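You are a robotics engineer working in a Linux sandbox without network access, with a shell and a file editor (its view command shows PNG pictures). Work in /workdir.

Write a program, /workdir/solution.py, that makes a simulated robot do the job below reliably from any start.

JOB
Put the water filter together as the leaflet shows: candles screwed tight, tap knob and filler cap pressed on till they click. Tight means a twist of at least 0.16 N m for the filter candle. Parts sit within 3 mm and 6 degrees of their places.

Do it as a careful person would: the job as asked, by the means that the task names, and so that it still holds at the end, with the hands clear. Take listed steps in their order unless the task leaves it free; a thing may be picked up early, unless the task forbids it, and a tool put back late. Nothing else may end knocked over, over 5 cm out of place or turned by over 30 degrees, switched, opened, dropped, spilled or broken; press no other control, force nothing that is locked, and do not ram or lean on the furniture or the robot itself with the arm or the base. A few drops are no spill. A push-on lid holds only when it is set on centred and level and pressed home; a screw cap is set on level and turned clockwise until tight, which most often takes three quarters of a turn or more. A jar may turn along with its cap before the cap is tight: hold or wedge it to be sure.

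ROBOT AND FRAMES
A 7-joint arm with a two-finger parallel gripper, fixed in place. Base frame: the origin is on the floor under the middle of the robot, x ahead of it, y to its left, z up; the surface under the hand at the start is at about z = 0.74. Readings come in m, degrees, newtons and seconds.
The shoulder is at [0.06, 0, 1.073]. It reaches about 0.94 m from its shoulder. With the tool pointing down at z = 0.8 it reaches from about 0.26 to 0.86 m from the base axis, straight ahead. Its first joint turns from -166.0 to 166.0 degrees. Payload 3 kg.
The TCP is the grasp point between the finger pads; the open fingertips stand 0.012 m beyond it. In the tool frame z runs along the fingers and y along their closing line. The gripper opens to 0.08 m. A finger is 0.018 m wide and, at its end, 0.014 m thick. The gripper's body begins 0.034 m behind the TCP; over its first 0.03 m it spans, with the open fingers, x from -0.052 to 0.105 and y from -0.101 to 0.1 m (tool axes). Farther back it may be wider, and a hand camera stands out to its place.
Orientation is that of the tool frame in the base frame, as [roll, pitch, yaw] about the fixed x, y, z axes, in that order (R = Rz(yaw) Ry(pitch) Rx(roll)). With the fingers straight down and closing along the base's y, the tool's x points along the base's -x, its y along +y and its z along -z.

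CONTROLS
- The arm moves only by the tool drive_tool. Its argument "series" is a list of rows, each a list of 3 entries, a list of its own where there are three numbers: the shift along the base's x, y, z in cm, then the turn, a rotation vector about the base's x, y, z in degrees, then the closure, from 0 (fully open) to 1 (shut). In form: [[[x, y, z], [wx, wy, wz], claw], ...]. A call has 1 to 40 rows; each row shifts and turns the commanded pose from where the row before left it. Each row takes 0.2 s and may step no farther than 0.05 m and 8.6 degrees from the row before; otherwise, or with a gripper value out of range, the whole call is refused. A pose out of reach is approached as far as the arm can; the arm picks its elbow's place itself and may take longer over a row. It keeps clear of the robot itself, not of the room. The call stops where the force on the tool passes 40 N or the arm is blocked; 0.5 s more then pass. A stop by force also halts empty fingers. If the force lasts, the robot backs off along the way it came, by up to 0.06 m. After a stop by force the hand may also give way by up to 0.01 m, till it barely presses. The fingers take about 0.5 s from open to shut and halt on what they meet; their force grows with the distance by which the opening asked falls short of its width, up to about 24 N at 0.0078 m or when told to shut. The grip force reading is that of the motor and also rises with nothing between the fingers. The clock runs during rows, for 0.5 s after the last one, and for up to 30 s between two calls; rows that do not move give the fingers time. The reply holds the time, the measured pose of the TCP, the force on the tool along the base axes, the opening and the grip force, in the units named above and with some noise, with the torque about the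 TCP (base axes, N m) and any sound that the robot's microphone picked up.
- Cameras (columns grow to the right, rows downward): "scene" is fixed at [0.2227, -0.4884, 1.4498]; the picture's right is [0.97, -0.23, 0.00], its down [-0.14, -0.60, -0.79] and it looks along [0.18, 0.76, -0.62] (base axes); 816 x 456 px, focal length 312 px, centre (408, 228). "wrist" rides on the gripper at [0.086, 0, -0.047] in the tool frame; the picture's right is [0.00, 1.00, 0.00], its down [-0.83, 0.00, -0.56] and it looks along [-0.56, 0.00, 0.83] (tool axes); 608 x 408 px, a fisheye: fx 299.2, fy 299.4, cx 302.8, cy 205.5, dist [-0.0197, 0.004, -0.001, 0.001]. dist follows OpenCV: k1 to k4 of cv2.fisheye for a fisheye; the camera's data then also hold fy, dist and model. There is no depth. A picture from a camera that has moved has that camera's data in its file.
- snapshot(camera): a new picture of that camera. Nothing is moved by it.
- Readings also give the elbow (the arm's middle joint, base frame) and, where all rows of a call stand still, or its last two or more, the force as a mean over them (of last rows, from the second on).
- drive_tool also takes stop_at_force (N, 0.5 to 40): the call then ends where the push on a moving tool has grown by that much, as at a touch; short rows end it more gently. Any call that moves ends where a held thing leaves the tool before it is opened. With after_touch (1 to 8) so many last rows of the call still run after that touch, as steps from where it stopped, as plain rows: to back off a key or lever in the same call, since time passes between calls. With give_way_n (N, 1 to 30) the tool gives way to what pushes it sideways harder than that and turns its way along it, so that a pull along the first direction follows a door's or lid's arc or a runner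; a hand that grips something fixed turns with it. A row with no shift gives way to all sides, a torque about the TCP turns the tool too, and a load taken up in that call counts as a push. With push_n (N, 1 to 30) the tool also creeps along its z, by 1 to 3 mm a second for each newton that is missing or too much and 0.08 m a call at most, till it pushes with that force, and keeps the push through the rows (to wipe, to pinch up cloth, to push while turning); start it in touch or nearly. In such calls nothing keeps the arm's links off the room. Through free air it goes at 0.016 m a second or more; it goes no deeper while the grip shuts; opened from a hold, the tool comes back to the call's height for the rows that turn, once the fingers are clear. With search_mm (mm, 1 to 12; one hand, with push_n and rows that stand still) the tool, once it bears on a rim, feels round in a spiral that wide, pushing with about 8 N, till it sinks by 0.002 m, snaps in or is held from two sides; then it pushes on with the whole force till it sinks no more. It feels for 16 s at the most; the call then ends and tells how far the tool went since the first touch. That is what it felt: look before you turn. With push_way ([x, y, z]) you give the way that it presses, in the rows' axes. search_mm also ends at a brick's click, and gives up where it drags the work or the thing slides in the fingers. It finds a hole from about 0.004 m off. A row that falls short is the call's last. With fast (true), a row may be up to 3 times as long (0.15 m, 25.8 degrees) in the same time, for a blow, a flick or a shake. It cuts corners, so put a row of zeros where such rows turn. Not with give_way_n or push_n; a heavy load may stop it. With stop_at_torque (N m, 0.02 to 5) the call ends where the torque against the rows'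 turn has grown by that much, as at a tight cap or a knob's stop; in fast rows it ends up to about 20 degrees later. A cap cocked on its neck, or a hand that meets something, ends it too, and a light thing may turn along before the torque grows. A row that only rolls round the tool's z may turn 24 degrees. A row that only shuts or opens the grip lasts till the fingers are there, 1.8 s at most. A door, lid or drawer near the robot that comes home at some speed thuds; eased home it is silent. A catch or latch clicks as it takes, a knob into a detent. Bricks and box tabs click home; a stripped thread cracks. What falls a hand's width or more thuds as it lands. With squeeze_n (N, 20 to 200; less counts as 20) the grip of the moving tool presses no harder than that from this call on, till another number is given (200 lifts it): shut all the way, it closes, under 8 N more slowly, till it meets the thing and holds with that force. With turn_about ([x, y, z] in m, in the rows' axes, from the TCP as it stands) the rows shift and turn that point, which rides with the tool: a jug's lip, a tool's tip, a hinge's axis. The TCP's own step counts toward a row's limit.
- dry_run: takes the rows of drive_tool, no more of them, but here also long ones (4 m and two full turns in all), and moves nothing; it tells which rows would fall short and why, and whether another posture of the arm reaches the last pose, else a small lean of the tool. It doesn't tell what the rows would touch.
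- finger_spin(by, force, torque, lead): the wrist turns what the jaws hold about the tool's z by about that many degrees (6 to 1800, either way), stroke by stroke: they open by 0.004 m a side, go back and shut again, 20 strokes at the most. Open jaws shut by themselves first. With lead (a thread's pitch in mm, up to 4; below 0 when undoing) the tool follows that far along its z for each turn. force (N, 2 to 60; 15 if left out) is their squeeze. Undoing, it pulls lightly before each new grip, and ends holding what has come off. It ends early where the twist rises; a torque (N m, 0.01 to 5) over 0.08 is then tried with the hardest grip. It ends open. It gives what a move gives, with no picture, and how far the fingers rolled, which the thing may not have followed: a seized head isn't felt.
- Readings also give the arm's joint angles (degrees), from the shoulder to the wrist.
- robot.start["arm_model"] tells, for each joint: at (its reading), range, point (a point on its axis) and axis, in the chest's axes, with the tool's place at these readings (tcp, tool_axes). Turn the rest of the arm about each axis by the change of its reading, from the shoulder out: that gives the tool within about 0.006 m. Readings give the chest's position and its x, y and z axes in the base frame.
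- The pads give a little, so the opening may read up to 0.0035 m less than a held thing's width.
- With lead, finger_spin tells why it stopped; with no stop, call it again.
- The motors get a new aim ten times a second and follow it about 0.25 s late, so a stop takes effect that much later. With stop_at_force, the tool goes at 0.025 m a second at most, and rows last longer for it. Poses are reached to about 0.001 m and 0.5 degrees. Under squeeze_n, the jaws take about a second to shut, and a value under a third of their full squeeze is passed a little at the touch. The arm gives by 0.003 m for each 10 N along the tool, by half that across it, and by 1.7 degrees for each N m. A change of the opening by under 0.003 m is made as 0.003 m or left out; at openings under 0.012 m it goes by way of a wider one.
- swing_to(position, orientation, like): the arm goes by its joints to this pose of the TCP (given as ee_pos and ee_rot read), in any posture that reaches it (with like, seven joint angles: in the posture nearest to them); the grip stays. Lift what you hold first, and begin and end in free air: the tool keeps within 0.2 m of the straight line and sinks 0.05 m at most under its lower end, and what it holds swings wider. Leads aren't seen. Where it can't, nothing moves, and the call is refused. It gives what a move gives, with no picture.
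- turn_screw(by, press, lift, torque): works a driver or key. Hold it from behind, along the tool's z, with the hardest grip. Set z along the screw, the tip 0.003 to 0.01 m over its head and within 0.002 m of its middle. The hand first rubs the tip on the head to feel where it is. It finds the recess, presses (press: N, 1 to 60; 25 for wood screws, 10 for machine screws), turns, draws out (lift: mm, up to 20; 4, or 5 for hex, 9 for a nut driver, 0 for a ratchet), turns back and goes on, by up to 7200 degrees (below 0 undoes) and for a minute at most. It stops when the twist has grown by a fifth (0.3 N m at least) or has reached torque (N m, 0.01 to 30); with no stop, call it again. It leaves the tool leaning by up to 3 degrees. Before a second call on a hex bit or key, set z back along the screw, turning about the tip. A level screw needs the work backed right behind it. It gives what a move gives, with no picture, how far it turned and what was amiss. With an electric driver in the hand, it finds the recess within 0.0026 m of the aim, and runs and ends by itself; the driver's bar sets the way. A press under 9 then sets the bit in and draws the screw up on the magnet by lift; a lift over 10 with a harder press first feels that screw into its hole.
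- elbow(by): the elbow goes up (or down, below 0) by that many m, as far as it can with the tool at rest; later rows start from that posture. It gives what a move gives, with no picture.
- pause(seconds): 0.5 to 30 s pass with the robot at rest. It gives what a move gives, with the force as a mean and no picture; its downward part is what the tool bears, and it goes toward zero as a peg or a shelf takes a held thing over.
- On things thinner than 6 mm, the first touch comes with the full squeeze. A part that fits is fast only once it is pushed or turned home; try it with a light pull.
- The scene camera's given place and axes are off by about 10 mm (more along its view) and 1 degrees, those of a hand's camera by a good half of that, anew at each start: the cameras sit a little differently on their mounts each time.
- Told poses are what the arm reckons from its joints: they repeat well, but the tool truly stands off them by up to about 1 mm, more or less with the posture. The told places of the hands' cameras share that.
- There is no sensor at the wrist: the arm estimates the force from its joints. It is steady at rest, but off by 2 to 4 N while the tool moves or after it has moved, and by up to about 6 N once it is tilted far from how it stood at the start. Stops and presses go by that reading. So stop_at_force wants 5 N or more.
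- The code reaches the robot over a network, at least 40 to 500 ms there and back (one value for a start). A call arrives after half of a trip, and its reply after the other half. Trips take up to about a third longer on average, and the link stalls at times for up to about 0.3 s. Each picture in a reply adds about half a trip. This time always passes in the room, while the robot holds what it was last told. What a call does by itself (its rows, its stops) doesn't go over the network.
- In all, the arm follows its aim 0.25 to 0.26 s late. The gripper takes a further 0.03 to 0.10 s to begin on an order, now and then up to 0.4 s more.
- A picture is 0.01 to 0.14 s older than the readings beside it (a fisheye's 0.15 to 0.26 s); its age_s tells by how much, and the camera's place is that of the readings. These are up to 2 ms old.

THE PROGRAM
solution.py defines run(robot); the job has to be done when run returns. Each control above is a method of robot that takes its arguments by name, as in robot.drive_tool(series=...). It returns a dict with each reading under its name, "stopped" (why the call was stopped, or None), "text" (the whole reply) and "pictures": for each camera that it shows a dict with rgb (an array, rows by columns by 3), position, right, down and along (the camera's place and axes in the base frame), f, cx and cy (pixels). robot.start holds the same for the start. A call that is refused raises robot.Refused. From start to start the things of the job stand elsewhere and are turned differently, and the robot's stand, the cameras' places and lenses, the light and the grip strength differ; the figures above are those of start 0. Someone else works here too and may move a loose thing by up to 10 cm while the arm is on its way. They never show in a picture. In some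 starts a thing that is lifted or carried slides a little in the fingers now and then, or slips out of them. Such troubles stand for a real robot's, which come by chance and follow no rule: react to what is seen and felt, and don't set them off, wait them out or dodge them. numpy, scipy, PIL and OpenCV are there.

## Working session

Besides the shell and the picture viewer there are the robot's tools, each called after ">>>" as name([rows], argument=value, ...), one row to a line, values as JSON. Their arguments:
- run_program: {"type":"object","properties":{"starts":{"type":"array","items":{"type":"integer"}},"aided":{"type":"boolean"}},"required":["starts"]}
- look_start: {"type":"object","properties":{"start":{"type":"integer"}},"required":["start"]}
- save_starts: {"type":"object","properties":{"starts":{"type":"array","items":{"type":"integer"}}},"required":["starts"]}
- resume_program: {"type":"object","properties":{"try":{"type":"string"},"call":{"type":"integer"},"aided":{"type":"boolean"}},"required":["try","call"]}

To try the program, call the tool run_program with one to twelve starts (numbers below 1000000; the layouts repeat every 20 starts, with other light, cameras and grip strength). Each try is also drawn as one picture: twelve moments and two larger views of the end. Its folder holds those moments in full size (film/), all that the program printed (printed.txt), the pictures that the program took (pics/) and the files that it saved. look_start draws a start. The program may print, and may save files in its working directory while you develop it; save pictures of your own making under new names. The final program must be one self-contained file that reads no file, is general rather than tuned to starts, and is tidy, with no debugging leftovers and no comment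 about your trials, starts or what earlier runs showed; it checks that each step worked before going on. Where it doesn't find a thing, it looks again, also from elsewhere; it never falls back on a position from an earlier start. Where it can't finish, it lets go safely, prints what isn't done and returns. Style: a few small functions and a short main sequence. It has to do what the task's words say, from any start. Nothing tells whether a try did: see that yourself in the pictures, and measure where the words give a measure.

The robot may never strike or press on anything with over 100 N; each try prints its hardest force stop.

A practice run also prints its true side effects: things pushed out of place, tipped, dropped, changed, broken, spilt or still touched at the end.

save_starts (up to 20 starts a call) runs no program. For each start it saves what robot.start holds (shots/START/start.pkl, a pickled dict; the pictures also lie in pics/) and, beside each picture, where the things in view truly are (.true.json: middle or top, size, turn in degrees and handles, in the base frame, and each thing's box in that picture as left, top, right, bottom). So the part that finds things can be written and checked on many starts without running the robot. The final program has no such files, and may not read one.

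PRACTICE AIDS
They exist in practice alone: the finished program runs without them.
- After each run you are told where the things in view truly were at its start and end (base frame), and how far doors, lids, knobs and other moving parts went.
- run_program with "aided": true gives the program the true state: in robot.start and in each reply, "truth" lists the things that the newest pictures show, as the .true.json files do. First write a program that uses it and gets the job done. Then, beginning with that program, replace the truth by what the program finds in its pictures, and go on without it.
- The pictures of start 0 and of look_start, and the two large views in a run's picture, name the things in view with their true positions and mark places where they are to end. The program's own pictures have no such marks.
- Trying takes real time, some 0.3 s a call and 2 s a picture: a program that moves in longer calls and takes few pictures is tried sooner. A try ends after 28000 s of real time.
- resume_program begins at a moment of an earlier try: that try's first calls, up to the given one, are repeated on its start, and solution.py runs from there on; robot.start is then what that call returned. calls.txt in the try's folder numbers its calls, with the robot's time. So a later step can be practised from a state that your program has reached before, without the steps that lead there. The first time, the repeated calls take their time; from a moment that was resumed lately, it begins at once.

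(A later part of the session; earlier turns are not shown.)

View /workdir/pics/leaf11.png

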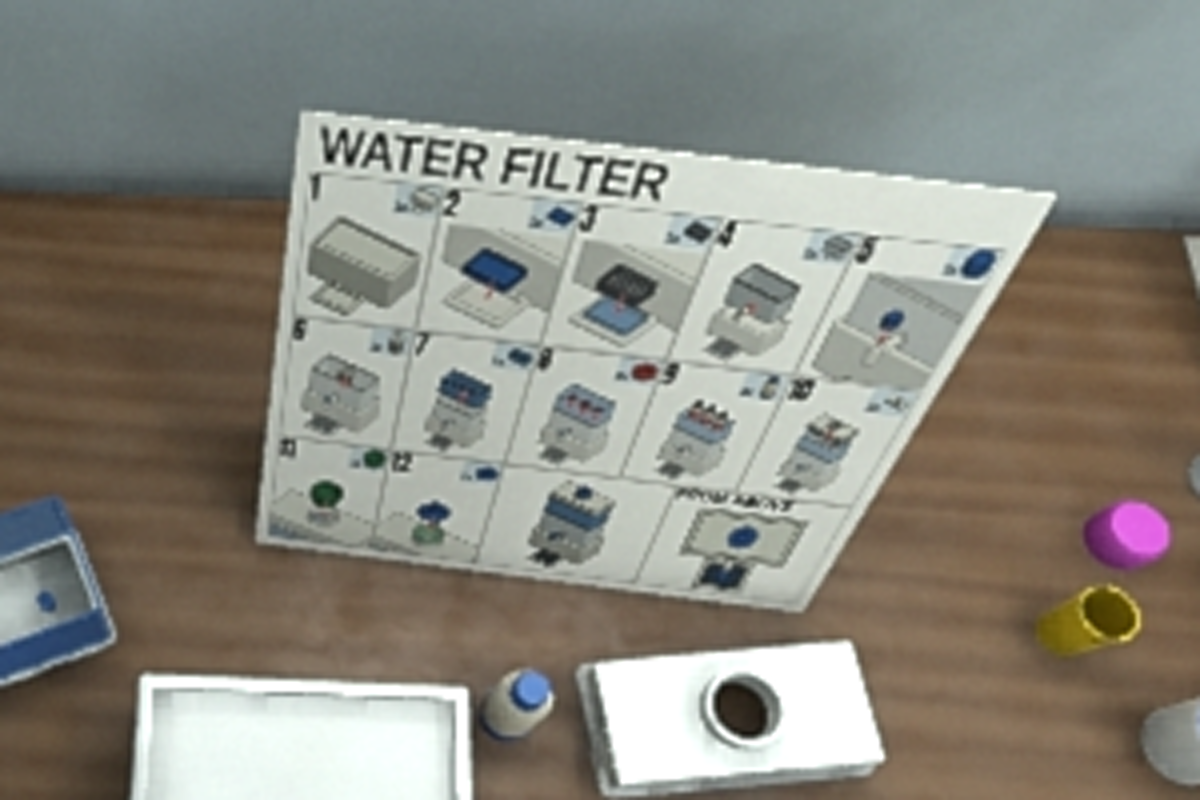

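```bash
cd /workdir; cat > tri.py <<'E'
import json,numpy as np
def ray(i,u,v):
    c=json.load(open(f'shots/{i}/pics/000_scene.json'))
    d=np.array(c['right'])*(u-c['cx'])/c['f']+np.array(c['down'])*(v-c['cy'])/c['f']+np.array(c['along'])
    return np.array(c['position']),d/np.linalg.norm(d)
def tri(rs):
    A=sum(np.eye(3)-np.outer(d,d) for p,d in rs); b=sum((np.eye(3)-np.outer(d,d))@p for p,d in rs)
    return np.linalg.solve(A,b)
for u,v in((258,542),(803,610)):
    p,d=ray(11,350+u/4,60+v/4); print(p+d*(0.74-p[2])/d[2])
print(tri([ray(11,350+302/4,60+112/4),ray(0,477,124)]))
print(tri([ray(11,350+1055/4,60+193/4),ray(0,580,146)]))
E
python3 tri.py
```

```text
[0.63048162 0.71357531 0.74      ]
[0.89355875 0.38649367 0.74      ]
[0.85592768 0.87892213 0.90409491]
[1.12265999 0.47799136 0.93761202]
```

```bash
cd /workdir; mkdir -p dev; cat > dev/base.py <<'E'
import numpy as np, pickle, time
from scipy.spatial.transform import Rotation as Rot

def rot_of(r): return Rot.from_euler('xyz', r['ee_rot'], degrees=True).as_matrix()
def down(az, lean=0.0):
    """tool down, camera looking toward azimuth az; lean tips the fingers toward az"""
    R0=np.array([[-1,0,0],[0,1,0],[0,0,-1.]])
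    return Rot.from_euler('z',az,degrees=True).as_matrix()@Rot.from_euler('y',-lean,degrees=True).as_matrix()@R0
class Arm:
    def __init__(s, robot):
        s.robot=robot; s.r=robot.start; s.claw=0.0; s.n=0; s.log=[]
    @property
    def p(s): return np.array(s.r['ee_pos'])
    @property
    def R(s): return rot_of(s.r)
    def rows(s,p,R,claw,step=0.04,turn=8):
        d=np.array(p)-s.p; w=Rot.from_matrix(R@s.R.T).as_rotvec(degrees=True)
        n=int(max(1,np.ceil(np.linalg.norm(d)/step),np.ceil(np.linalg.norm(w)/turn)))
        return [[(d*100/n).tolist(),(w/n).tolist(),claw]]*n
    def go(s,p,R=None,claw=None,step=0.04,verbose=True,**k):
        if R is None: R=s.R
        if claw is not None: s.claw=claw
        rows=s.rows(p,R,s.claw,step)
        for i in range(0,len(rows),40):
            s.r=s.robot.drive_tool(series=rows[i:i+40],**k)
            if s.r['stopped']: break
        if verbose: print('go',np.round(p,4),'->',s.r['ee_pos'],s.r['ee_rot'],'F',s.r['ft_force'],'op',s.r['opening'],s.r['finger_force'],s.r['stopped'],s.r['joint angles'],'t',s.r['t'])
        return s.r
    def snap(s,tag='',cam='wrist'):
        r=s.robot.snapshot(camera=cam)
        pic=r['pictures'][cam]
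        pickle.dump(dict(pic=pic,r={k:v for k,v in r.items() if k!='pictures'}),open(f'snap{s.n:03d}_{tag}.pkl','wb')); s.n+=1
        return pic
E
cat dev/base.py > solution.py; cat >> solution.py <<'E'
U=np.array([.7071,-.7071,0]); V=np.array([.7071,.7071,0]); Z=np.array([0,0,1.])
def camto(a,c,az,lean):
    R=down(az,lean); p=np.array(c)-R@np.array([0.086,0,-0.047]); a.go(p,R); a.robot.pause(seconds=0.5)
def run(robot):
    a=Arm(robot)
    r=a.go([0.40,0.42,1.06],down(45)); print(r['text']); print(r.keys(), r['pictures'].keys())
    r=a.go([0.40,0.42,1.06],down(45))
    a.snap('over')
    r=robot.snapshot(camera='wrist'); print(r['text'], r.keys())
    mid=np.array([0.762,0.55,0.74])
    camto(a,mid-0.16*V+0.27*Z,45,25); a.snap('leaf')
    for du in (-0.13,0,0.13):
        camto(a,mid-0.07*V+0.26*Z+du*U,45,30); a.snap('leaf')
    for du in (0.13,0,-0.13):
        camto(a,mid-0.09*V+0.19*Z+du*U,45,25); a.snap('leaf')
    a.go([0.40,0.42,1.06],down(45))
E
```

```text
(no output)
```

>>> run_program(starts=[0], aided=true)

```text
start 0: the program ran to its end; ended at 34 s after 26 calls; force stops 0; side effects: none; picture: runs/003_start0/film.png
truly, at the start (base frame, m): drip dish middle [0.324, 0.45, 0.747], turned -34.0 degrees; drip grid middle [0.429, 0.383, 0.749], turned -34.0 degrees; clear lower tank middle [0.231, 0.699, 0.79], turned -44.0 degrees; mineral cartridge middle [0.292, 0.549, 0.778], turned -42.0 degrees; blue upper tank middle [0.393, 0.799, 0.778], turned -66.0 degrees; red sealing washer middle [0.55, 0.358, 0.744], turned -12.0 degrees; red sealing washer middle [0.605, 0.31, 0.744], turned -53.0 degrees; red sealing washer middle [0.643, 0.27, 0.744], turned -40.0 degrees; filter cover middle [0.758, 0.42, 0.762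], turned -54.0 degrees; green filler sieve middle [0.484, 0.293, 0.755], turned -56.0 degrees; blue tap knob middle [0.654, 0.199, 0.749], turned -48.0 degrees; filter candle middle [0.602, 0.422, 0.777], turned -52.0 degrees; filter candle middle [0.662, 0.335, 0.777], turned -54.0 degrees; filter candle middle [0.725, 0.255, 0.777], turned -61.0 degrees; blue filler cap middle [0.561, 0.223, 0.754], turned -45.0 degrees; filter stand middle [0.488, 0.545, 0.785], turned -45.0 degrees
truly, at the end (base frame, m): drip dish middle [0.324, 0.45, 0.747], turned -34.0 degrees; drip grid middle [0.429, 0.383, 0.749], turned -34.0 degrees; clear lower tank middle [0.231, 0.699, 0.79], turned -44.0 degrees; mineral cartridge middle [0.292, 0.549, 0.778], turned -42.0 degrees; blue upper tank middle [0.393, 0.799, 0.778], turned -66.0 degrees; red sealing washer middle [0.55, 0.358, 0.744], turned -12.0 degrees; red sealing washer middle [0.605, 0.31, 0.744], turned -53.0 degrees; red sealing washer middle [0.643, 0.27, 0.744], turned -40.0 degrees; filter cover middle [0.758, 0.42, 0.762], turned -54.0 degrees; green filler sieve middle [0.484, 0.293, 0.755], turned -56.0 degrees; blue tap knob middle [0.654, 0.199, 0.749], turned -48.0 degrees; filter candle middle [0.602, 0.422, 0.777], turned -52.0 degrees; filter candle middle [0.662, 0.335, 0.777], turned -54.0 degrees; filter candle middle [0.725, 0.255, 0.777], turned -61.0 degrees; blue filler cap middle [0.561, 0.223, 0.754], turned -45.0 degrees; filter stand middle [0.488, 0.545, 0.785], turned -45.0 degrees
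go [0.4  0.42 1.06] -> [0.4004, 0.4199, 1.0601] [179.9, -0.3, -134.6] F [-0.7, 1.3, -2.6] op 0.0799 0.0 None [53.0, -0.4, -2.0, 120.7, 0.2, 60.1, 5.4] t 1.9
t: 1.9
ee_pos: [0.4004, 0.4199, 1.0601]
ee_rot: [179.9, -0.3, -134.6]
ft_force: [-0.7, 1.3, -2.6]
wrist_torque: [-0.19, -0.05, -0.07]
opening: 0.0799
finger_force: 0.0
joint angles: [53.0, -0.4, -2.0, 120.7, 0.2, 60.1, 5.4]
elbow: [0.111, 0.0621, 1.39]
joints allow a turn about the tool's z of: [110.0, -210.0]
chest position: [0.0, -0.0, 1.0731]
chest axes: [[1.0, 0.0, 0.0], [0.0, 1.0, 0.0], [0.0, 0.0, 1.0]]
dict_keys(['stopped', 'text', 't', 'ee_pos', 'ee_rot', 'ft_force', 'wrist_torque', 'opening', 'finger_force', 'joint angles', 'elbow', "joints allow a turn about the tool's z of", 'chest position', 'chest axes', 'truth', 'pictures']) dict_keys([])
go [0.4  0.42 1.06] -> [0.3994, 0.4201, 1.0601] [-179.9, 0.5, -135.4] F [-1.1, 1.0, -1.4] op 0.0799 0.1 None [53.0, -0.9, -1.9, 121.3, -0.2, 59.1, 6.6] t 3.0
taken dict_keys(['stopped', 'text', 'taken', 'truth', 'pictures'])
go [0.718  0.506  1.0037] -> [0.7188, 0.5042, 1.0029] [-180.0, 24.6, -134.9] F [-0.1, 0.4, -0.5] op 0.0799 0.0 None [39.5, 44.7, -3.6, 69.9, 8.7, 41.4, -12.9] t 6.9
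go [0.6899 0.6617 1.0023] -> [0.6931, 0.6312, 1.0024] [179.8, 29.2, -135.0] F [-1.4, 0.7, -1.4] op 0.0799 0.1 None [45.9, 69.9, -3.8, 27.1, 4.2, 53.9, -1.0] t 11.1
go [0.7818 0.5698 1.0023] -> [0.702, 0.6219, 1.0017] [180.0, 29.2, -135.1] F [-1.0, 0.6, -1.2] op 0.0799 0.0 None [44.5, 68.4, -1.5, 29.8, 2.2, 52.6, -1.5] t 14.3
go [0.8737 0.4779 1.0023] -> [0.7188, 0.6047, 1.0023] [179.9, 29.4, -135.1] F [-0.2, 0.3, -0.8] op 0.0799 0.0 None [42.6, 69.6, -1.0, 27.6, 2.7, 53.5, -3.5] t 17.4
go [0.8594 0.4636 0.9237] -> [0.7323, 0.5887, 0.9939] [179.9, 28.9, -135.2] F [-0.5, 1.3, -0.8] op 0.0799 0.0 None [41.0, 71.0, -0.3, 26.1, 2.8, 54.2, -4.9] t 21.3
go [0.7675 0.5555 0.9237] -> [0.7365, 0.5831, 0.9844] [-179.8, 28.4, -135.0] F [0.1, 0.3, -0.8] op 0.0799 0.1 None [40.2, 70.3, 0.9, 28.4, 1.5, 52.9, -5.2] t 25.1
go [0.6756 0.6474 0.9237] -> [0.6943, 0.6242, 0.9434] [-180.0, 26.3, -134.9] F [-0.2, -0.1, -1.1] op 0.0799 0.1 None [44.4, 73.4, 0.3, 27.8, 0.0, 52.4, -0.7] t 28.6
go [0.4  0.42 1.06] -> [0.4002, 0.4203, 1.0603] [179.9, 0.5, -135.0] F [0.8, -0.4, -1.2] op 0.0799 0.0 None [47.6, -0.9, 3.3, 121.3, 0.1, 59.1, 5.9] t 33.9
```

```bash
cd /workdir; ls runs/003_start0 runs/003_start0/pics; cat runs/003_start0/calls.txt | cut -c1-200 | head -30; cat > dev/show.py <<'E'
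import sys,pickle,cv2,glob,numpy as np
def load(f): return pickle.load(open(f,'rb'))
def up(f,k=2,gain=1.6,rot=True,crop=None):
    im=load(f)['pic']['rgb'][...,::-1]
    if crop: im=im[crop[1]:crop[3],crop[0]:crop[2]]
    im=cv2.convertScaleAbs(im,alpha=gain)
    if rot: im=im[::-1,::-1]
    return cv2.resize(im,None,fx=k,fy=k,interpolation=cv2.INTER_CUBIC)
def mosaic(ims,cols,out):
    h=max(i.shape[0] for i in ims); w=max(i.shape[1] for i in ims)
    ims=[cv2.copyMakeBorder(i,0,h-i.shape[0],0,w-i.shape[1],cv2.BORDER_CONSTANT) for i in ims]
    while len(ims)%cols: ims.append(ims[0]*0)
    cv2.imwrite(out,np.vstack([np.hstack(ims[r:r+cols]) for r in range(0,len(ims),cols)]))
if __name__=='__main__':
    k=float(sys.argv[1]); cols=int(sys.argv[2]); fs=sys.argv[3:]
    ims=[up(f,k) for f in fs]
    for im,f in zip(ims,fs): cv2.putText(im,f.split('/')[-1][4:-4],(5,18),0,0.6,(0,255,255),1)
    mosaic(ims,cols,'/workdir/pics/m.png')
E
python3 dev/show.py 1.5 2 runs/003_start0/snap00[0-7]*.pkl
```

```text
runs/003_start0:
calls.txt
film
film.png
pics
printed.txt
snap000_over.pkl
snap001_leaf.pkl
snap002_leaf.pkl
snap003_leaf.pkl
snap004_leaf.pkl
snap005_leaf.pkl
snap006_leaf.pkl
snap007_leaf.pkl
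solution.py

runs/003_start0/pics:
000_scene.json
000_scene.png
000_wrist.json
000_wrist.png
003_wrist.json
003_wrist.png
004_wrist.json
004_wrist.png
008_wrist.json
008_wrist.png
012_wrist.json
012_wrist.png
015_wrist.json
015_wrist.png
019_wrist.json
019_wrist.png
022_wrist.json
022_wrist.png
026_wrist.json
026_wrist.png
029_wrist.json
029_wrist.png
1 1.9 s drive_tool
2 3.0 s drive_tool
3 3.4 s snapshot
4 4.0 s snapshot
5 6.9 s drive_tool
6 8.3 s pause
7 8.7 s snapshot
8 11.1 s drive_tool
9 12.4 s pause
10 12.8 s snapshot
11 14.3 s drive_tool
12 15.7 s pause
13 16.1 s snapshot
14 17.4 s drive_tool
15 18.8 s pause
16 19.2 s snapshot
17 21.3 s drive_tool
18 22.7 s pause
19 23.1 s snapshot
20 25.1 s drive_tool
21 26.6 s pause
22 26.9 s snapshot
23 28.6 s drive_tool
24 30.0 s pause
25 30.4 s snapshot
26 33.9 s drive_tool
```

View /workdir/pics/m.png

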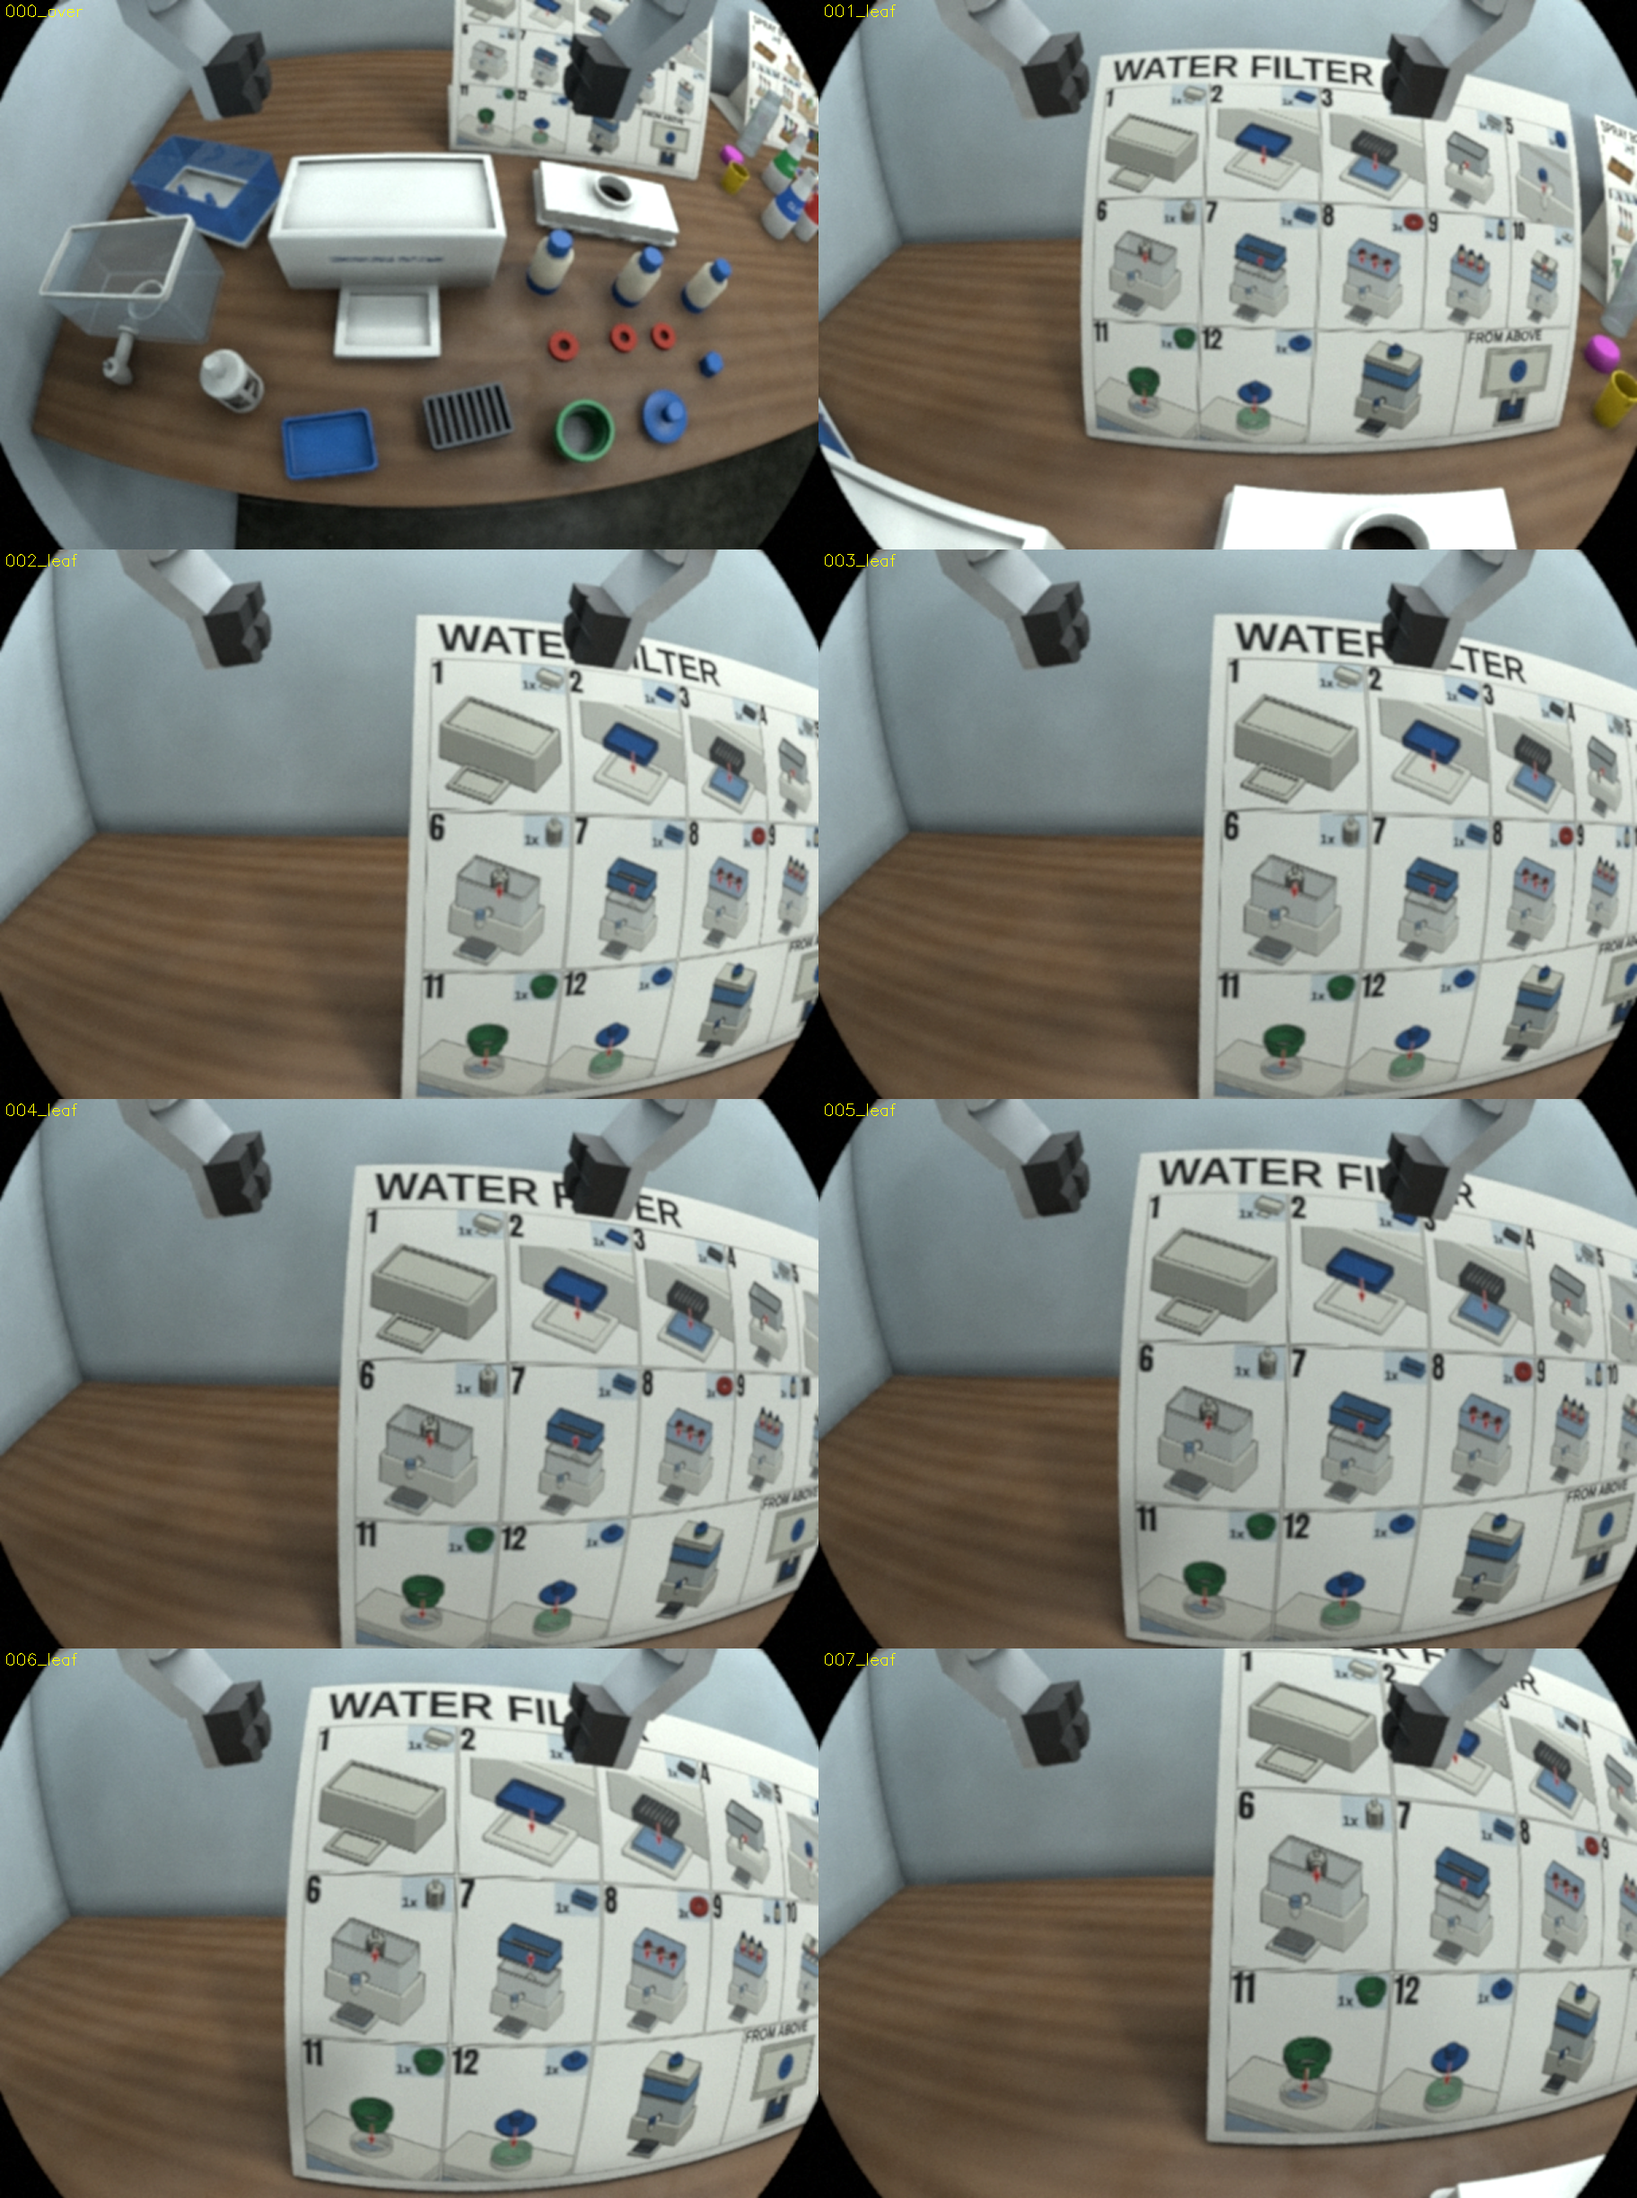

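```bash
cd /workdir; python3 -c "
import cv2,numpy as np
print(cv2.__version__); import scipy; print(scipy.__version__, np.__version__)
for i in range(20):
    im=cv2.imread(f'shots/{i}/pics/000_wrist.png').astype(np.float32); g=im.mean(2)
    gx=np.hypot(cv2.Sobel(g,-1,1,0),cv2.Sobel(g,-1,0,1)); gb=cv2.GaussianBlur(g,(0,0),2); g2=np.hypot(cv2.Sobel(gb,-1,1,0),cv2.Sobel(gb,-1,0,1))
    print(i,'sharp %.2f'%(np.percentile(gx,99.7)/np.percentile(g2,99.7)),'noise %.2f'%(np.median(abs(g-cv2.blur(g,(3,3)))[100:300,150:450])*1.5),'p99',np.percentile(im.reshape(-1,3),99,axis=0))
"; cat shots/4/pics/000_wrist.true.json | python3 -c "
import json,sys
for t in json.load(sys.stdin)['things']: print(t)"
```

```text
4.12.0
1.16.1 2.3.5
0 sharp 1.92 noise 0.78 p99 [165. 167. 159.]
1 sharp 2.98 noise 0.78 p99 [166. 167. 164.]
2 sharp 2.83 noise 1.06 p99 [162. 158. 150.]
3 sharp 2.02 noise 1.89 p99 [171. 174. 163.]
4 sharp 2.84 noise 0.94 p99 [182. 173. 154.]
5 sharp 2.45 noise 1.11 p99 [169. 162. 154.]
6 sharp 2.29 noise 1.39 p99 [198. 194. 178.]
7 sharp 1.81 noise 0.67 p99 [149. 141. 129.]
8 sharp 2.67 noise 1.50 p99 [177. 171. 159.]
9 sharp 2.12 noise 1.22 p99 [146. 146. 138.]
10 sharp 2.27 noise 1.33 p99 [164. 160. 148.]
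11 sharp 2.71 noise 0.83 p99 [172. 174. 167.]
12 sharp 2.24 noise 1.61 p99 [167. 161. 149.]
13 sharp 1.91 noise 1.67 p99 [170. 166. 157.]
14 sharp 2.29 noise 1.11 p99 [166. 159. 147.]
15 sharp 2.59 noise 1.44 p99 [122. 123. 117.]
16 sharp 2.28 noise 0.72 p99 [198. 191. 180.]
17 sharp 2.07 noise 1.89 p99 [177. 178. 172.]
18 sharp 2.69 noise 0.83 p99 [170. 177. 176.]
19 sharp 2.61 noise 0.72 p99 [115. 120. 124.]
{'name': 'drip dish', 'centre': [0.334, 0.459, 0.747], 'size': [0.08, 0.056, 0.014], 'yaw': -23.0, 'tilt': 0, 'foot_top_z': [0.74, 0.754], 'box': [265, 94, 329, 165]}
{'name': 'drip grid', 'centre': [0.395, 0.371, 0.749], 'size': [0.072, 0.048, 0.019], 'yaw': -38.0, 'tilt': 0, 'foot_top_z': [0.74, 0.759], 'box': [205, 143, 262, 203]}
{'name': 'clear lower tank', 'centre': [0.222, 0.682, 0.79], 'size': [0.196, 0.156, 0.1], 'yaw': -34.0, 'tilt': 0, 'foot_top_z': [0.74, 0.84], 'box': [393, -45, 602, 184]}
{'name': 'mineral cartridge', 'centre': [0.258, 0.52, 0.778], 'size': [0.044, 0.044, 0.077], 'yaw': -35.0, 'tilt': 0, 'foot_top_z': [0.74, 0.817], 'box': [328, 51, 375, 98]}
{'name': 'blue upper tank', 'centre': [0.394, 0.783, 0.778], 'size': [0.201, 0.101, 0.076], 'yaw': -59.0, 'tilt': 0, 'foot_top_z': [0.74, 0.816], 'box': [440, 113, 570, 252]}
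{'name': 'red sealing washer', 'centre': [0.517, 0.357, 0.744], 'size': [0.032, 0.032, 0.008], 'yaw': -25.0, 'tilt': 0, 'foot_top_z': [0.74, 0.748], 'box': [225, 230, 245, 249]}
{'name': 'red sealing washer', 'centre': [0.599, 0.304, 0.744], 'size': [0.032, 0.032, 0.008], 'yaw': -33.0, 'tilt': 0, 'foot_top_z': [0.74, 0.748], 'box': [205, 265, 223, 281]}
{'name': 'red sealing washer', 'centre': [0.645, 0.204, 0.744], 'size': [0.032, 0.032, 0.008], 'yaw': -44.0, 'tilt': 0, 'foot_top_z': [0.74, 0.748], 'box': [164, 278, 181, 292]}
{'name': 'filter cover', 'centre': [0.782, 0.454, 0.762], 'size': [0.201, 0.101, 0.044], 'yaw': -47.0, 'tilt': 0, 'foot_top_z': [0.74, 0.784], 'box': [251, 303, 346, 357]}
{'name': 'green filler sieve', 'centre': [0.459, 0.313, 0.755], 'size': [0.057, 0.057, 0.031], 'yaw': -52.0, 'tilt': 0, 'foot_top_z': [0.74, 0.771], 'box': [180, 198, 217, 235]}
{'name': 'blue tap knob', 'centre': [0.696, 0.236, 0.749], 'size': [0.026, 0.026, 0.018], 'yaw': -9.0, 'tilt': 0, 'foot_top_z': [0.74, 0.758], 'box': [185, 296, 200, 311]}
{'name': 'filter candle', 'centre': [0.607, 0.414, 0.777], 'size': [0.04, 0.04, 0.074], 'yaw': -58.0, 'tilt': 0, 'foot_top_z': [0.74, 0.814], 'box': [260, 268, 285, 313]}
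{'name': 'filter candle', 'centre': [0.652, 0.347, 0.777], 'size': [0.04, 0.04, 0.074], 'yaw': -52.0, 'tilt': 0, 'foot_top_z': [0.74, 0.814], 'box': [225, 283, 253, 326]}
{'name': 'filter candle', 'centre': [0.749, 0.271, 0.777], 'size': [0.04, 0.04, 0.074], 'yaw': -40.0, 'tilt': 0, 'foot_top_z': [0.74, 0.814], 'box': [199, 310, 226, 348]}
{'name': 'blue filler cap', 'centre': [0.549, 0.254, 0.754], 'size': [0.056, 0.056, 0.029], 'yaw': -47.0, 'tilt': 0, 'foot_top_z': [0.74, 0.769], 'box': [166, 240, 197, 266]}
{'name': 'filter stand', 'centre': [0.488, 0.544, 0.785], 'size': [0.216, 0.194, 0.091], 'yaw': -45.0, 'tilt': 0, 'foot_top_z': [0.74, 0.831], 'box': [286, 164, 459, 324]}
```

```bash
cd /workdir; cat dev/base.py > solution.py; cat >> solution.py <<'E'
Z=np.array([0,0,1.])
def dirn(az): return np.array([np.cos(np.radians(az)),np.sin(np.radians(az)),0])
def view(a,t,az,lean,dist,tag,zmin=0.875):
    R=down(az,lean); al=R@np.array([-.5624,0,.8268])
    while True:
        c=np.array(t)-al*dist; p=c-R@np.array([0.086,0,-0.047])
        if min(p[2],c[2]-0.02)>=zmin: break
        dist+=0.005
    hi=max(a.p[2],p[2],0.92)
    if a.p[2]<hi-0.01: a.go([*a.p[:2],hi],verbose=False)
    a.go([*p[:2],hi],R,verbose=False)
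    if p[2]<hi-0.001: a.go(p,R,verbose=False)
    a.r=a.robot.pause(seconds=0.5); print(tag,np.round(p,4),a.r['ee_pos'],a.r['ee_rot'],a.r['joint angles'],a.r['stopped'])
    a.snap(tag)
def run(robot):
    a=Arm(robot)
    T={}
    for t in robot.start['truth']: T.setdefault(t['name'].split()[-1] if 'tank' not in t['name'] else t['name'].split()[1],[]).append(np.array(t['centre']))
    a.go([0.40,0.42,1.06],down(45))
    z=[[0,0,0],[0,0,0],0]
    for k in range(3):
        r=robot.drive_tool(series=[z]); print('zero',r['ee_pos'],r['ee_rot'],r['ft_force'],r['t'])
    for d in ([.1,0,0],[.1,0,0],[-.1,0,0],[-.1,0,0],[0,.05,0],[0,.05,0],[0,-.05,0],[0,-.05,0],[0,0,.05],[0,0,.05],[0,0,-.05],[0,0,-.05],[3,0,0],[0,0,0],[-3,0,0],[0,0,0]):
        r=robot.drive_tool(series=[[d,[0,0,0],0]]); print('step',d,r['ee_pos'],r['ee_rot'],r['ft_force'],r['t'])
    r=robot.pause(seconds=2); print(r['text']); a.r=r
    print(robot.dry_run(series=[[[50,0,0],[0,0,0],0]])['text'])
    a.snap('over')
    for az in (-30,120): a.go([0.43,0.42,1.03],down(az)); a.r=robot.pause(seconds=0.5); a.snap('over')
    st=T['stand'][0]
    for az,lean in ((45,0),(45,-30),(-35,0),(125,0)): view(a,st+[0,0,0.04],az,lean,0.17,'stand')
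    for az,lean in ((45,15),(45,-30)): view(a,st-0.06*dirn(45)-0.04*Z,az,lean,0.12,'tray',0.885)
    for n,zm in (('dish',0.81),('grid',0.81),('sieve',0.81),('cap',0.81),('cartridge',0.85),('knob',0.845)):
        for az,lean in ((45,25),(45,-25),(-20,0)): view(a,T[n][0],az,lean,0.11,n,zm if lean>0 else max(zm,0.86 if n in('dish','grid') else 0.84))
    for az,lean in ((45,20),(45,-25)): view(a,T['washer'][1],az,lean,0.11,'washer',0.84)
    for az,lean in ((30,25),(30,0),(100,0)): view(a,T['candle'][1],az,lean,0.11,'candle',0.84)
    for az,lean in ((30,20),(30,0),(90,0)): view(a,T['cover'][0],az,lean,0.15,'cover',0.85)
    for az,lean in ((55,25),(55,0),(55,-25),(125,0)): view(a,T['lower'][0],az,lean,0.17,'lower')
    for az,lean in ((55,25),(55,-20),(100,0)): view(a,T['lower'][0]-0.06*dirn(56)-0.01*Z,az,lean,0.10,'tap')
    for az,lean in ((65,20),(65,0),(125,0),(10,0)): view(a,T['upper'][0],az,lean,0.15,'upper')
    a.go([0.40,0.42,1.06],down(45))
E
```

```text
(no output)
```

>>> run_program(starts=[4], aided=true)

```text
start 4: the program ran to its end; ended at 259 s after 235 calls; force stops 0; side effects: none; picture: runs/004_start4/film.png
truly, at the start (base frame, m): drip dish middle [0.334, 0.459, 0.747], turned -23.0 degrees; drip grid middle [0.395, 0.371, 0.749], turned -38.0 degrees; clear lower tank middle [0.222, 0.682, 0.79], turned -34.0 degrees; mineral cartridge middle [0.258, 0.52, 0.778], turned -35.0 degrees; blue upper tank middle [0.394, 0.783, 0.778], turned -59.0 degrees; red sealing washer middle [0.517, 0.357, 0.744], turned -25.0 degrees; red sealing washer middle [0.599, 0.304, 0.744], turned -33.0 degrees; red sealing washer middle [0.645, 0.204, 0.744], turned -44.0 degrees; filter cover middle [0.782, 0.454, 0.762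], turned -47.0 degrees; green filler sieve middle [0.459, 0.313, 0.755], turned -52.0 degrees; blue tap knob middle [0.696, 0.236, 0.749], turned -9.0 degrees; filter candle middle [0.607, 0.414, 0.777], turned -58.0 degrees; filter candle middle [0.652, 0.347, 0.777], turned -52.0 degrees; filter candle middle [0.749, 0.271, 0.777], turned -40.0 degrees; blue filler cap middle [0.549, 0.254, 0.754], turned -47.0 degrees; filter stand middle [0.488, 0.544, 0.785], turned -45.0 degrees
truly, at the end (base frame, m): drip dish middle [0.334, 0.459, 0.747], turned -23.0 degrees; drip grid middle [0.395, 0.371, 0.749], turned -38.0 degrees; clear lower tank middle [0.222, 0.682, 0.79], turned -34.0 degrees; mineral cartridge middle [0.258, 0.52, 0.778], turned -35.0 degrees; blue upper tank middle [0.394, 0.783, 0.778], turned -59.0 degrees; red sealing washer middle [0.517, 0.357, 0.744], turned -25.0 degrees; red sealing washer middle [0.599, 0.304, 0.744], turned -33.0 degrees; red sealing washer middle [0.645, 0.204, 0.744], turned -44.0 degrees; filter cover middle [0.782, 0.454, 0.762], turned -47.0 degrees; green filler sieve middle [0.459, 0.313, 0.755], turned -52.0 degrees; blue tap knob middle [0.696, 0.236, 0.749], turned -9.0 degrees; filter candle middle [0.607, 0.414, 0.777], turned -58.0 degrees; filter candle middle [0.652, 0.347, 0.777], turned -52.0 degrees; filter candle middle [0.749, 0.271, 0.777], turned -40.0 degrees; blue filler cap middle [0.549, 0.254, 0.754], turned -47.0 degrees; filter stand middle [0.488, 0.544, 0.785], turned -45.0 degrees
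7, 0.2584, 0.8462] [179.5, 20.2, -135.3] [59.0, 23.9, -26.0, 131.6, 65.4, 14.8, -70.2] None
washer [0.6197 0.3247 0.8427] [0.6198, 0.3247, 0.8428] [-179.8, -25.0, -134.8] [57.8, 55.5, -37.5, 76.3, 22.8, 81.9, -26.3] None
candle [0.6139 0.325  0.8552] [0.6146, 0.3244, 0.8541] [179.9, 24.8, -149.7] [59.3, 33.3, -24.3, 118.4, 56.0, 10.3, -42.5] None
candle [0.6607 0.352  0.8416] [0.6608, 0.352, 0.8421] [179.8, 0.3, -149.7] [60.6, 49.6, -37.4, 90.0, 35.9, 52.6, -19.7] None
candle [0.6503 0.3569 0.8416] [0.6504, 0.3561, 0.8413] [179.9, 0.0, -80.3] [53.7, 44.9, -26.9, 92.4, 25.0, 48.9, -82.9] None
cover [0.7359 0.4274 0.8554] [0.736, 0.4273, 0.8553] [179.7, 20.0, -150.1] [57.1, 58.4, -33.9, 75.9, 43.1, 36.8, -19.2] None
cover [0.7761 0.4506 0.8514] [0.761, 0.442, 0.9177] [179.8, 6.5, -149.9] [36.8, 72.6, -16.8, 27.0, 16.5, 75.1, -1.0] None
cover [0.782  0.4472 0.8514] [0.76, 0.4409, 0.9131] [-180.0, 6.0, -143.9] [36.3, 73.3, -15.8, 26.1, 16.0, 75.6, -6.9] None
lower [0.1746 0.6143 0.8912] [0.1749, 0.6146, 0.8908] [-179.8, 25.2, -124.6] [115.1, 26.9, -33.5, 126.6, 8.6, 8.8, 23.6] None
lower [0.2165 0.6741 0.8836] [0.2171, 0.6739, 0.8841] [179.8, 0.3, -124.9] [97.0, 39.9, -24.1, 92.6, 19.7, 51.4, 10.4] None
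lower [0.2397 0.7073 0.8789] [0.2368, 0.7025, 0.9145] [180.0, -22.3, -125.1] [78.5, 69.0, -15.8, 29.9, 21.0, 103.6, 16.0] None
lower [0.2275 0.6741 0.8836] [0.2265, 0.6745, 0.8841] [-179.9, 0.1, -54.8] [85.2, 38.2, -10.9, 92.0, 8.6, 50.5, -54.0] None
tap [0.1337 0.554  0.8889] [0.1342, 0.5542, 0.889] [-179.9, 24.9, -125.3] [127.5, 19.9, -42.9, 139.4, -4.0, 4.8, 38.1] None
tap [0.2009 0.6501 0.876 ] [0.2007, 0.6499, 0.8765] [-179.9, -20.2, -125.3] [92.8, 47.5, -23.8, 77.4, 24.0, 79.1, 9.5] None
tap [0.1906 0.62   0.8777] [0.1911, 0.6195, 0.8771] [179.9, 0.1, -80.1] [95.9, 30.2, -19.1, 108.3, 14.0, 43.6, -30.9] None
upper [0.3647 0.7201 0.8831] [0.3648, 0.7192, 0.8825] [180.0, 20.0, -114.9] [85.6, 48.5, -22.8, 84.2, 27.4, 32.1, -13.2] None
upper [0.3888 0.7717 0.8757] [0.3819, 0.7574, 0.9193] [-180.0, 5.3, -115.0] [74.4, 69.4, -22.0, 33.5, 21.2, 74.1, -2.8] None
upper [0.4011 0.7728 0.8757] [0.3839, 0.7554, 0.9162] [-179.6, 4.5, -103.6] [71.4, 72.9, -17.6, 26.2, 17.7, 77.6, -12.9] None
upper [0.3818 0.7808 0.8757] [0.3816, 0.7547, 0.9136] [179.8, 4.1, -111.5] [71.4, 72.1, -16.3, 27.8, 16.2, 77.1, -4.8] None
go [0.4  0.42 1.06] -> [0.3998, 0.4192, 1.0593] [-179.9, 0.0, -134.9] F [-0.3, 0.2, 0.8] op 0.08 0.1 None [89.5, -0.8, -38.3, 121.1, -0.7, 59.5, 6.4] t 259.1
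```

```bash
cd /workdir; head -48 runs/004_start4/printed.txt | cut -c1-220; ls runs/004_start4/*.pkl | xargs -n1 basename | tr '\n' ' '; python3 dev/show.py 1.5 2 runs/004_start4/snap00[3-8]*.pkl
```

```text
go [0.4  0.42 1.06] -> [0.4002, 0.4201, 1.0605] [179.9, -0.2, -134.8] F [-0.5, -1.1, 1.5] op 0.08 0.1 None [57.2, -0.4, -6.2, 120.7, 0.1, 60.0, 5.7] t 1.8
zero [0.3999, 0.4202, 1.0606] [-180.0, -0.2, -135.0] [-0.6, -1.1, 1.6] 2.6
zero [0.4, 0.4201, 1.0606] [-180.0, -0.2, -135.0] [-0.5, -1.2, 1.5] 3.4
zero [0.3999, 0.4202, 1.0606] [-180.0, -0.2, -135.0] [-0.5, -1.2, 1.6] 4.2
step [0.1, 0, 0] [0.4011, 0.4196, 1.0604] [-180.0, -0.2, -135.0] [-0.3, -0.9, 1.6] 5.0
step [0.1, 0, 0] [0.4022, 0.4199, 1.06] [-180.0, -0.2, -135.0] [-0.5, -1.8, 1.4] 5.8
step [-0.1, 0, 0] [0.4015, 0.4206, 1.06] [-180.0, -0.2, -135.0] [-0.5, -1.7, 1.3] 6.5
step [-0.1, 0, 0] [0.4002, 0.4199, 1.0604] [-180.0, -0.1, -135.0] [-0.5, -1.4, 0.7] 7.3
step [0, 0.05, 0] [0.4003, 0.4199, 1.0602] [-180.0, -0.2, -135.0] [-0.5, -1.4, 0.7] 8.2
step [0, 0.05, 0] [0.3999, 0.4215, 1.0599] [-180.0, -0.2, -135.0] [0.8, -1.3, 0.6] 8.9
step [0, -0.05, 0] [0.4, 0.4214, 1.0601] [-180.0, -0.2, -135.0] [0.8, -1.3, 0.5] 9.7
step [0, -0.05, 0] [0.4003, 0.42, 1.0604] [-180.0, -0.2, -135.0] [1.1, -0.8, 0.6] 10.5
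step [0, 0, 0.05] [0.4002, 0.42, 1.0602] [-180.0, -0.2, -135.0] [1.1, -0.8, 0.5] 11.3
step [0, 0, 0.05] [0.4003, 0.4199, 1.0611] [-180.0, -0.2, -135.0] [0.7, -1.0, 0.2] 12.1
step [0, 0, -0.05] [0.4003, 0.4199, 1.061] [-180.0, -0.2, -135.0] [0.7, -1.0, 0.2] 12.9
step [0, 0, -0.05] [0.4002, 0.4199, 1.0598] [-180.0, -0.2, -135.0] [0.9, -0.6, 0.7] 13.7
step [3, 0, 0] [0.4298, 0.4203, 1.0607] [179.9, -0.2, -135.0] [1.2, -1.6, 0.5] 14.5
step [0, 0, 0] [0.4295, 0.4203, 1.0606] [-180.0, -0.2, -135.0] [1.2, -1.4, 0.7] 15.3
step [-3, 0, 0] [0.4002, 0.42, 1.0601] [-179.9, -0.1, -135.1] [0.8, 0.1, 1.9] 16.1
step [0, 0, 0] [0.4, 0.4205, 1.06] [180.0, -0.2, -135.0] [0.7, -0.3, 1.7] 16.9
t: 19.5
ee_pos: [0.4, 0.4205, 1.0601]
ee_rot: [180.0, -0.2, -135.0]
ft_force: [0.7, -0.3, 1.7]
mean force: [0.8, -0.28, 1.76]
wrist_torque: [0.02, -0.08, 0.14]
opening: 0.08
finger_force: 0.0
joint angles: [56.6, -0.4, -5.6, 120.7, 0.0, 59.9, 6.1]
elbow: [0.111, 0.0622, 1.39]
chest position: [0.0002, -0.0001, 1.073]
chest axes: [[1.0, 0.0, 0.0], [0.0, 1.0, 0.0], [0.0, 0.0, 1.0]]
would fall short: row 1 (row 1: the arm is stretched; short by 0.182 m and 0.0 degrees; no clear posture reaches the last pose from here)
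go [0.43 0.42 1.03] -> [0.4301, 0.419, 1.0304] [-179.9, 0.4, 149.9] F [0.1, -0.7, 0.8] op 0.08 0.1 None [54.6, 4.3, -6.0, 119.4, 0.1, 56.3, 78.6] t 22.5
go [0.43 0.42 1.03] -> [0.4299, 0.4207, 1.0301] [-179.9, -0.3, -60.1] F [-0.4, -1.4, 0.2] op 0.08 0.1 None [46.7, 4.5, 2.1, 119.3, -0.5, 56.2, -70.9] t 28.2
stand [0.4812 0.5372 0.9186] [0.4813, 0.5372, 0.9181] [179.9, -0.1, -134.8] [59.2, 33.1, -8.6, 94.7, 6.0, 52.8, 3.1] None
stand [0.5152 0.5712 0.9108] [0.5065, 0.5626, 0.9195] [179.8, -22.5, -135.1] [52.1, 71.1, -5.4, 24.3, 7.4, 107.1, 5.3] None
stand [0.4801 0.5495 0.9186] [0.4796, 0.5498, 0.9192] [-179.7, 0.1, 145.3] [67.6, 35.8, -18.1, 91.7, 12.7, 54.8, 80.1] None
stand [0.4935 0.5361 0.9186] [0.4933, 0.5359, 0.9188] [179.8, 0.2, -55.1] [43.8, 34.2, 8.6, 92.8, -5.7, 53.6, -70.7] None
tray [0.3791 0.4351 0.8851] [0.3789, 0.4345, 0.8851] [179.9, 14.9, -135.0] [56.6, 12.5, -3.2, 139.6, -6.1, 13.3, 14.4] None
tray [0.4699 0.5259 0.8857] [0.47, 0.5258, 0.8866] [-179.9, -30.0, -134.9] [52.2, 55.7, -1.9, 57.2, 4.3, 97.0, 4.9] None
dish [0.3029 0.4279 0.8252] [0.3029, 0.4281, 0.825] [-179.9, 24.8, -134.8] [68.4, 21.1, -16.9, 134.5, -106.3, -2.3, 115.6] None
dish [0.353  0.478  0.8605] [0.3532, 0.4776, 0.8597] [179.8, -25.0, -134.7] [56.9, 31.8, 0.0, 103.3, 5.4, 69.5, 8.6] None
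dish [0.3118 0.4671 0.8612] [0.3122, 0.4671, 0.861] [-179.7, 0.0, 160.0] [69.5, 17.1, -7.5, 131.2, 4.0, 32.1, 78.9] None
grid [0.367  0.343  0.8246] [0.3678, 0.3426, 0.8252] [179.8, 25.1, -135.1] [85.6, 25.1, -46.5, 151.9, -48.9, -23.8, 51.5] None
grid [0.414  0.39   0.8625] [0.4142, 0.3901, 0.8621] [180.0, -25.3, -134.9] [72.9, 30.2, -27.6, 110.5, 14.7, 68.9, -8.0] None
grid [0.3728 0.3791 0.8632] [0.3727, 0.3785, 0.8635] [179.9, -0.1, 160.1] [87.8, 14.5, -35.6, 138.9, 17.2, 30.3, 58.0] None
sieve [0.437  0.291  0.8255] [0.437, 0.2913, 0.8253] [180.0, 24.9, -134.7] [83.9, 23.0, -35.7, 139.3, 110.0, 10.5, -100.1] None
snap000_over.pkl snap001_over.pkl snap002_over.pkl snap003_stand.pkl snap004_stand.pkl snap005_stand.pkl snap006_stand.pkl snap007_tray.pkl snap008_tray.pkl snap009_dish.pkl snap010_dish.pkl snap011_dish.pkl snap012_grid.pkl snap013_grid.pkl snap014_grid.pkl snap015_sieve.pkl snap016_sieve.pkl snap017_sieve.pkl snap018_cap.pkl snap019_cap.pkl snap020_cap.pkl snap021_cartridge.pkl snap022_cartridge.pkl snap023_cartridge.pkl snap024_knob.pkl snap025_knob.pkl snap026_knob.pkl snap027_washer.pkl snap028_washer.pkl snap029_candle.pkl snap030_candle.pkl snap031_candle.pkl snap032_cover.pkl snap033_cover.pkl snap034_cover.pkl snap035_lower.pkl snap036_lower.pkl snap037_lower.pkl snap038_lower.pkl snap039_tap.pkl snap040_tap.pkl snap041_tap.pkl snap042_upper.pkl snap043_upper.pkl snap044_upper.pkl snap045_upper.pkl 
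```

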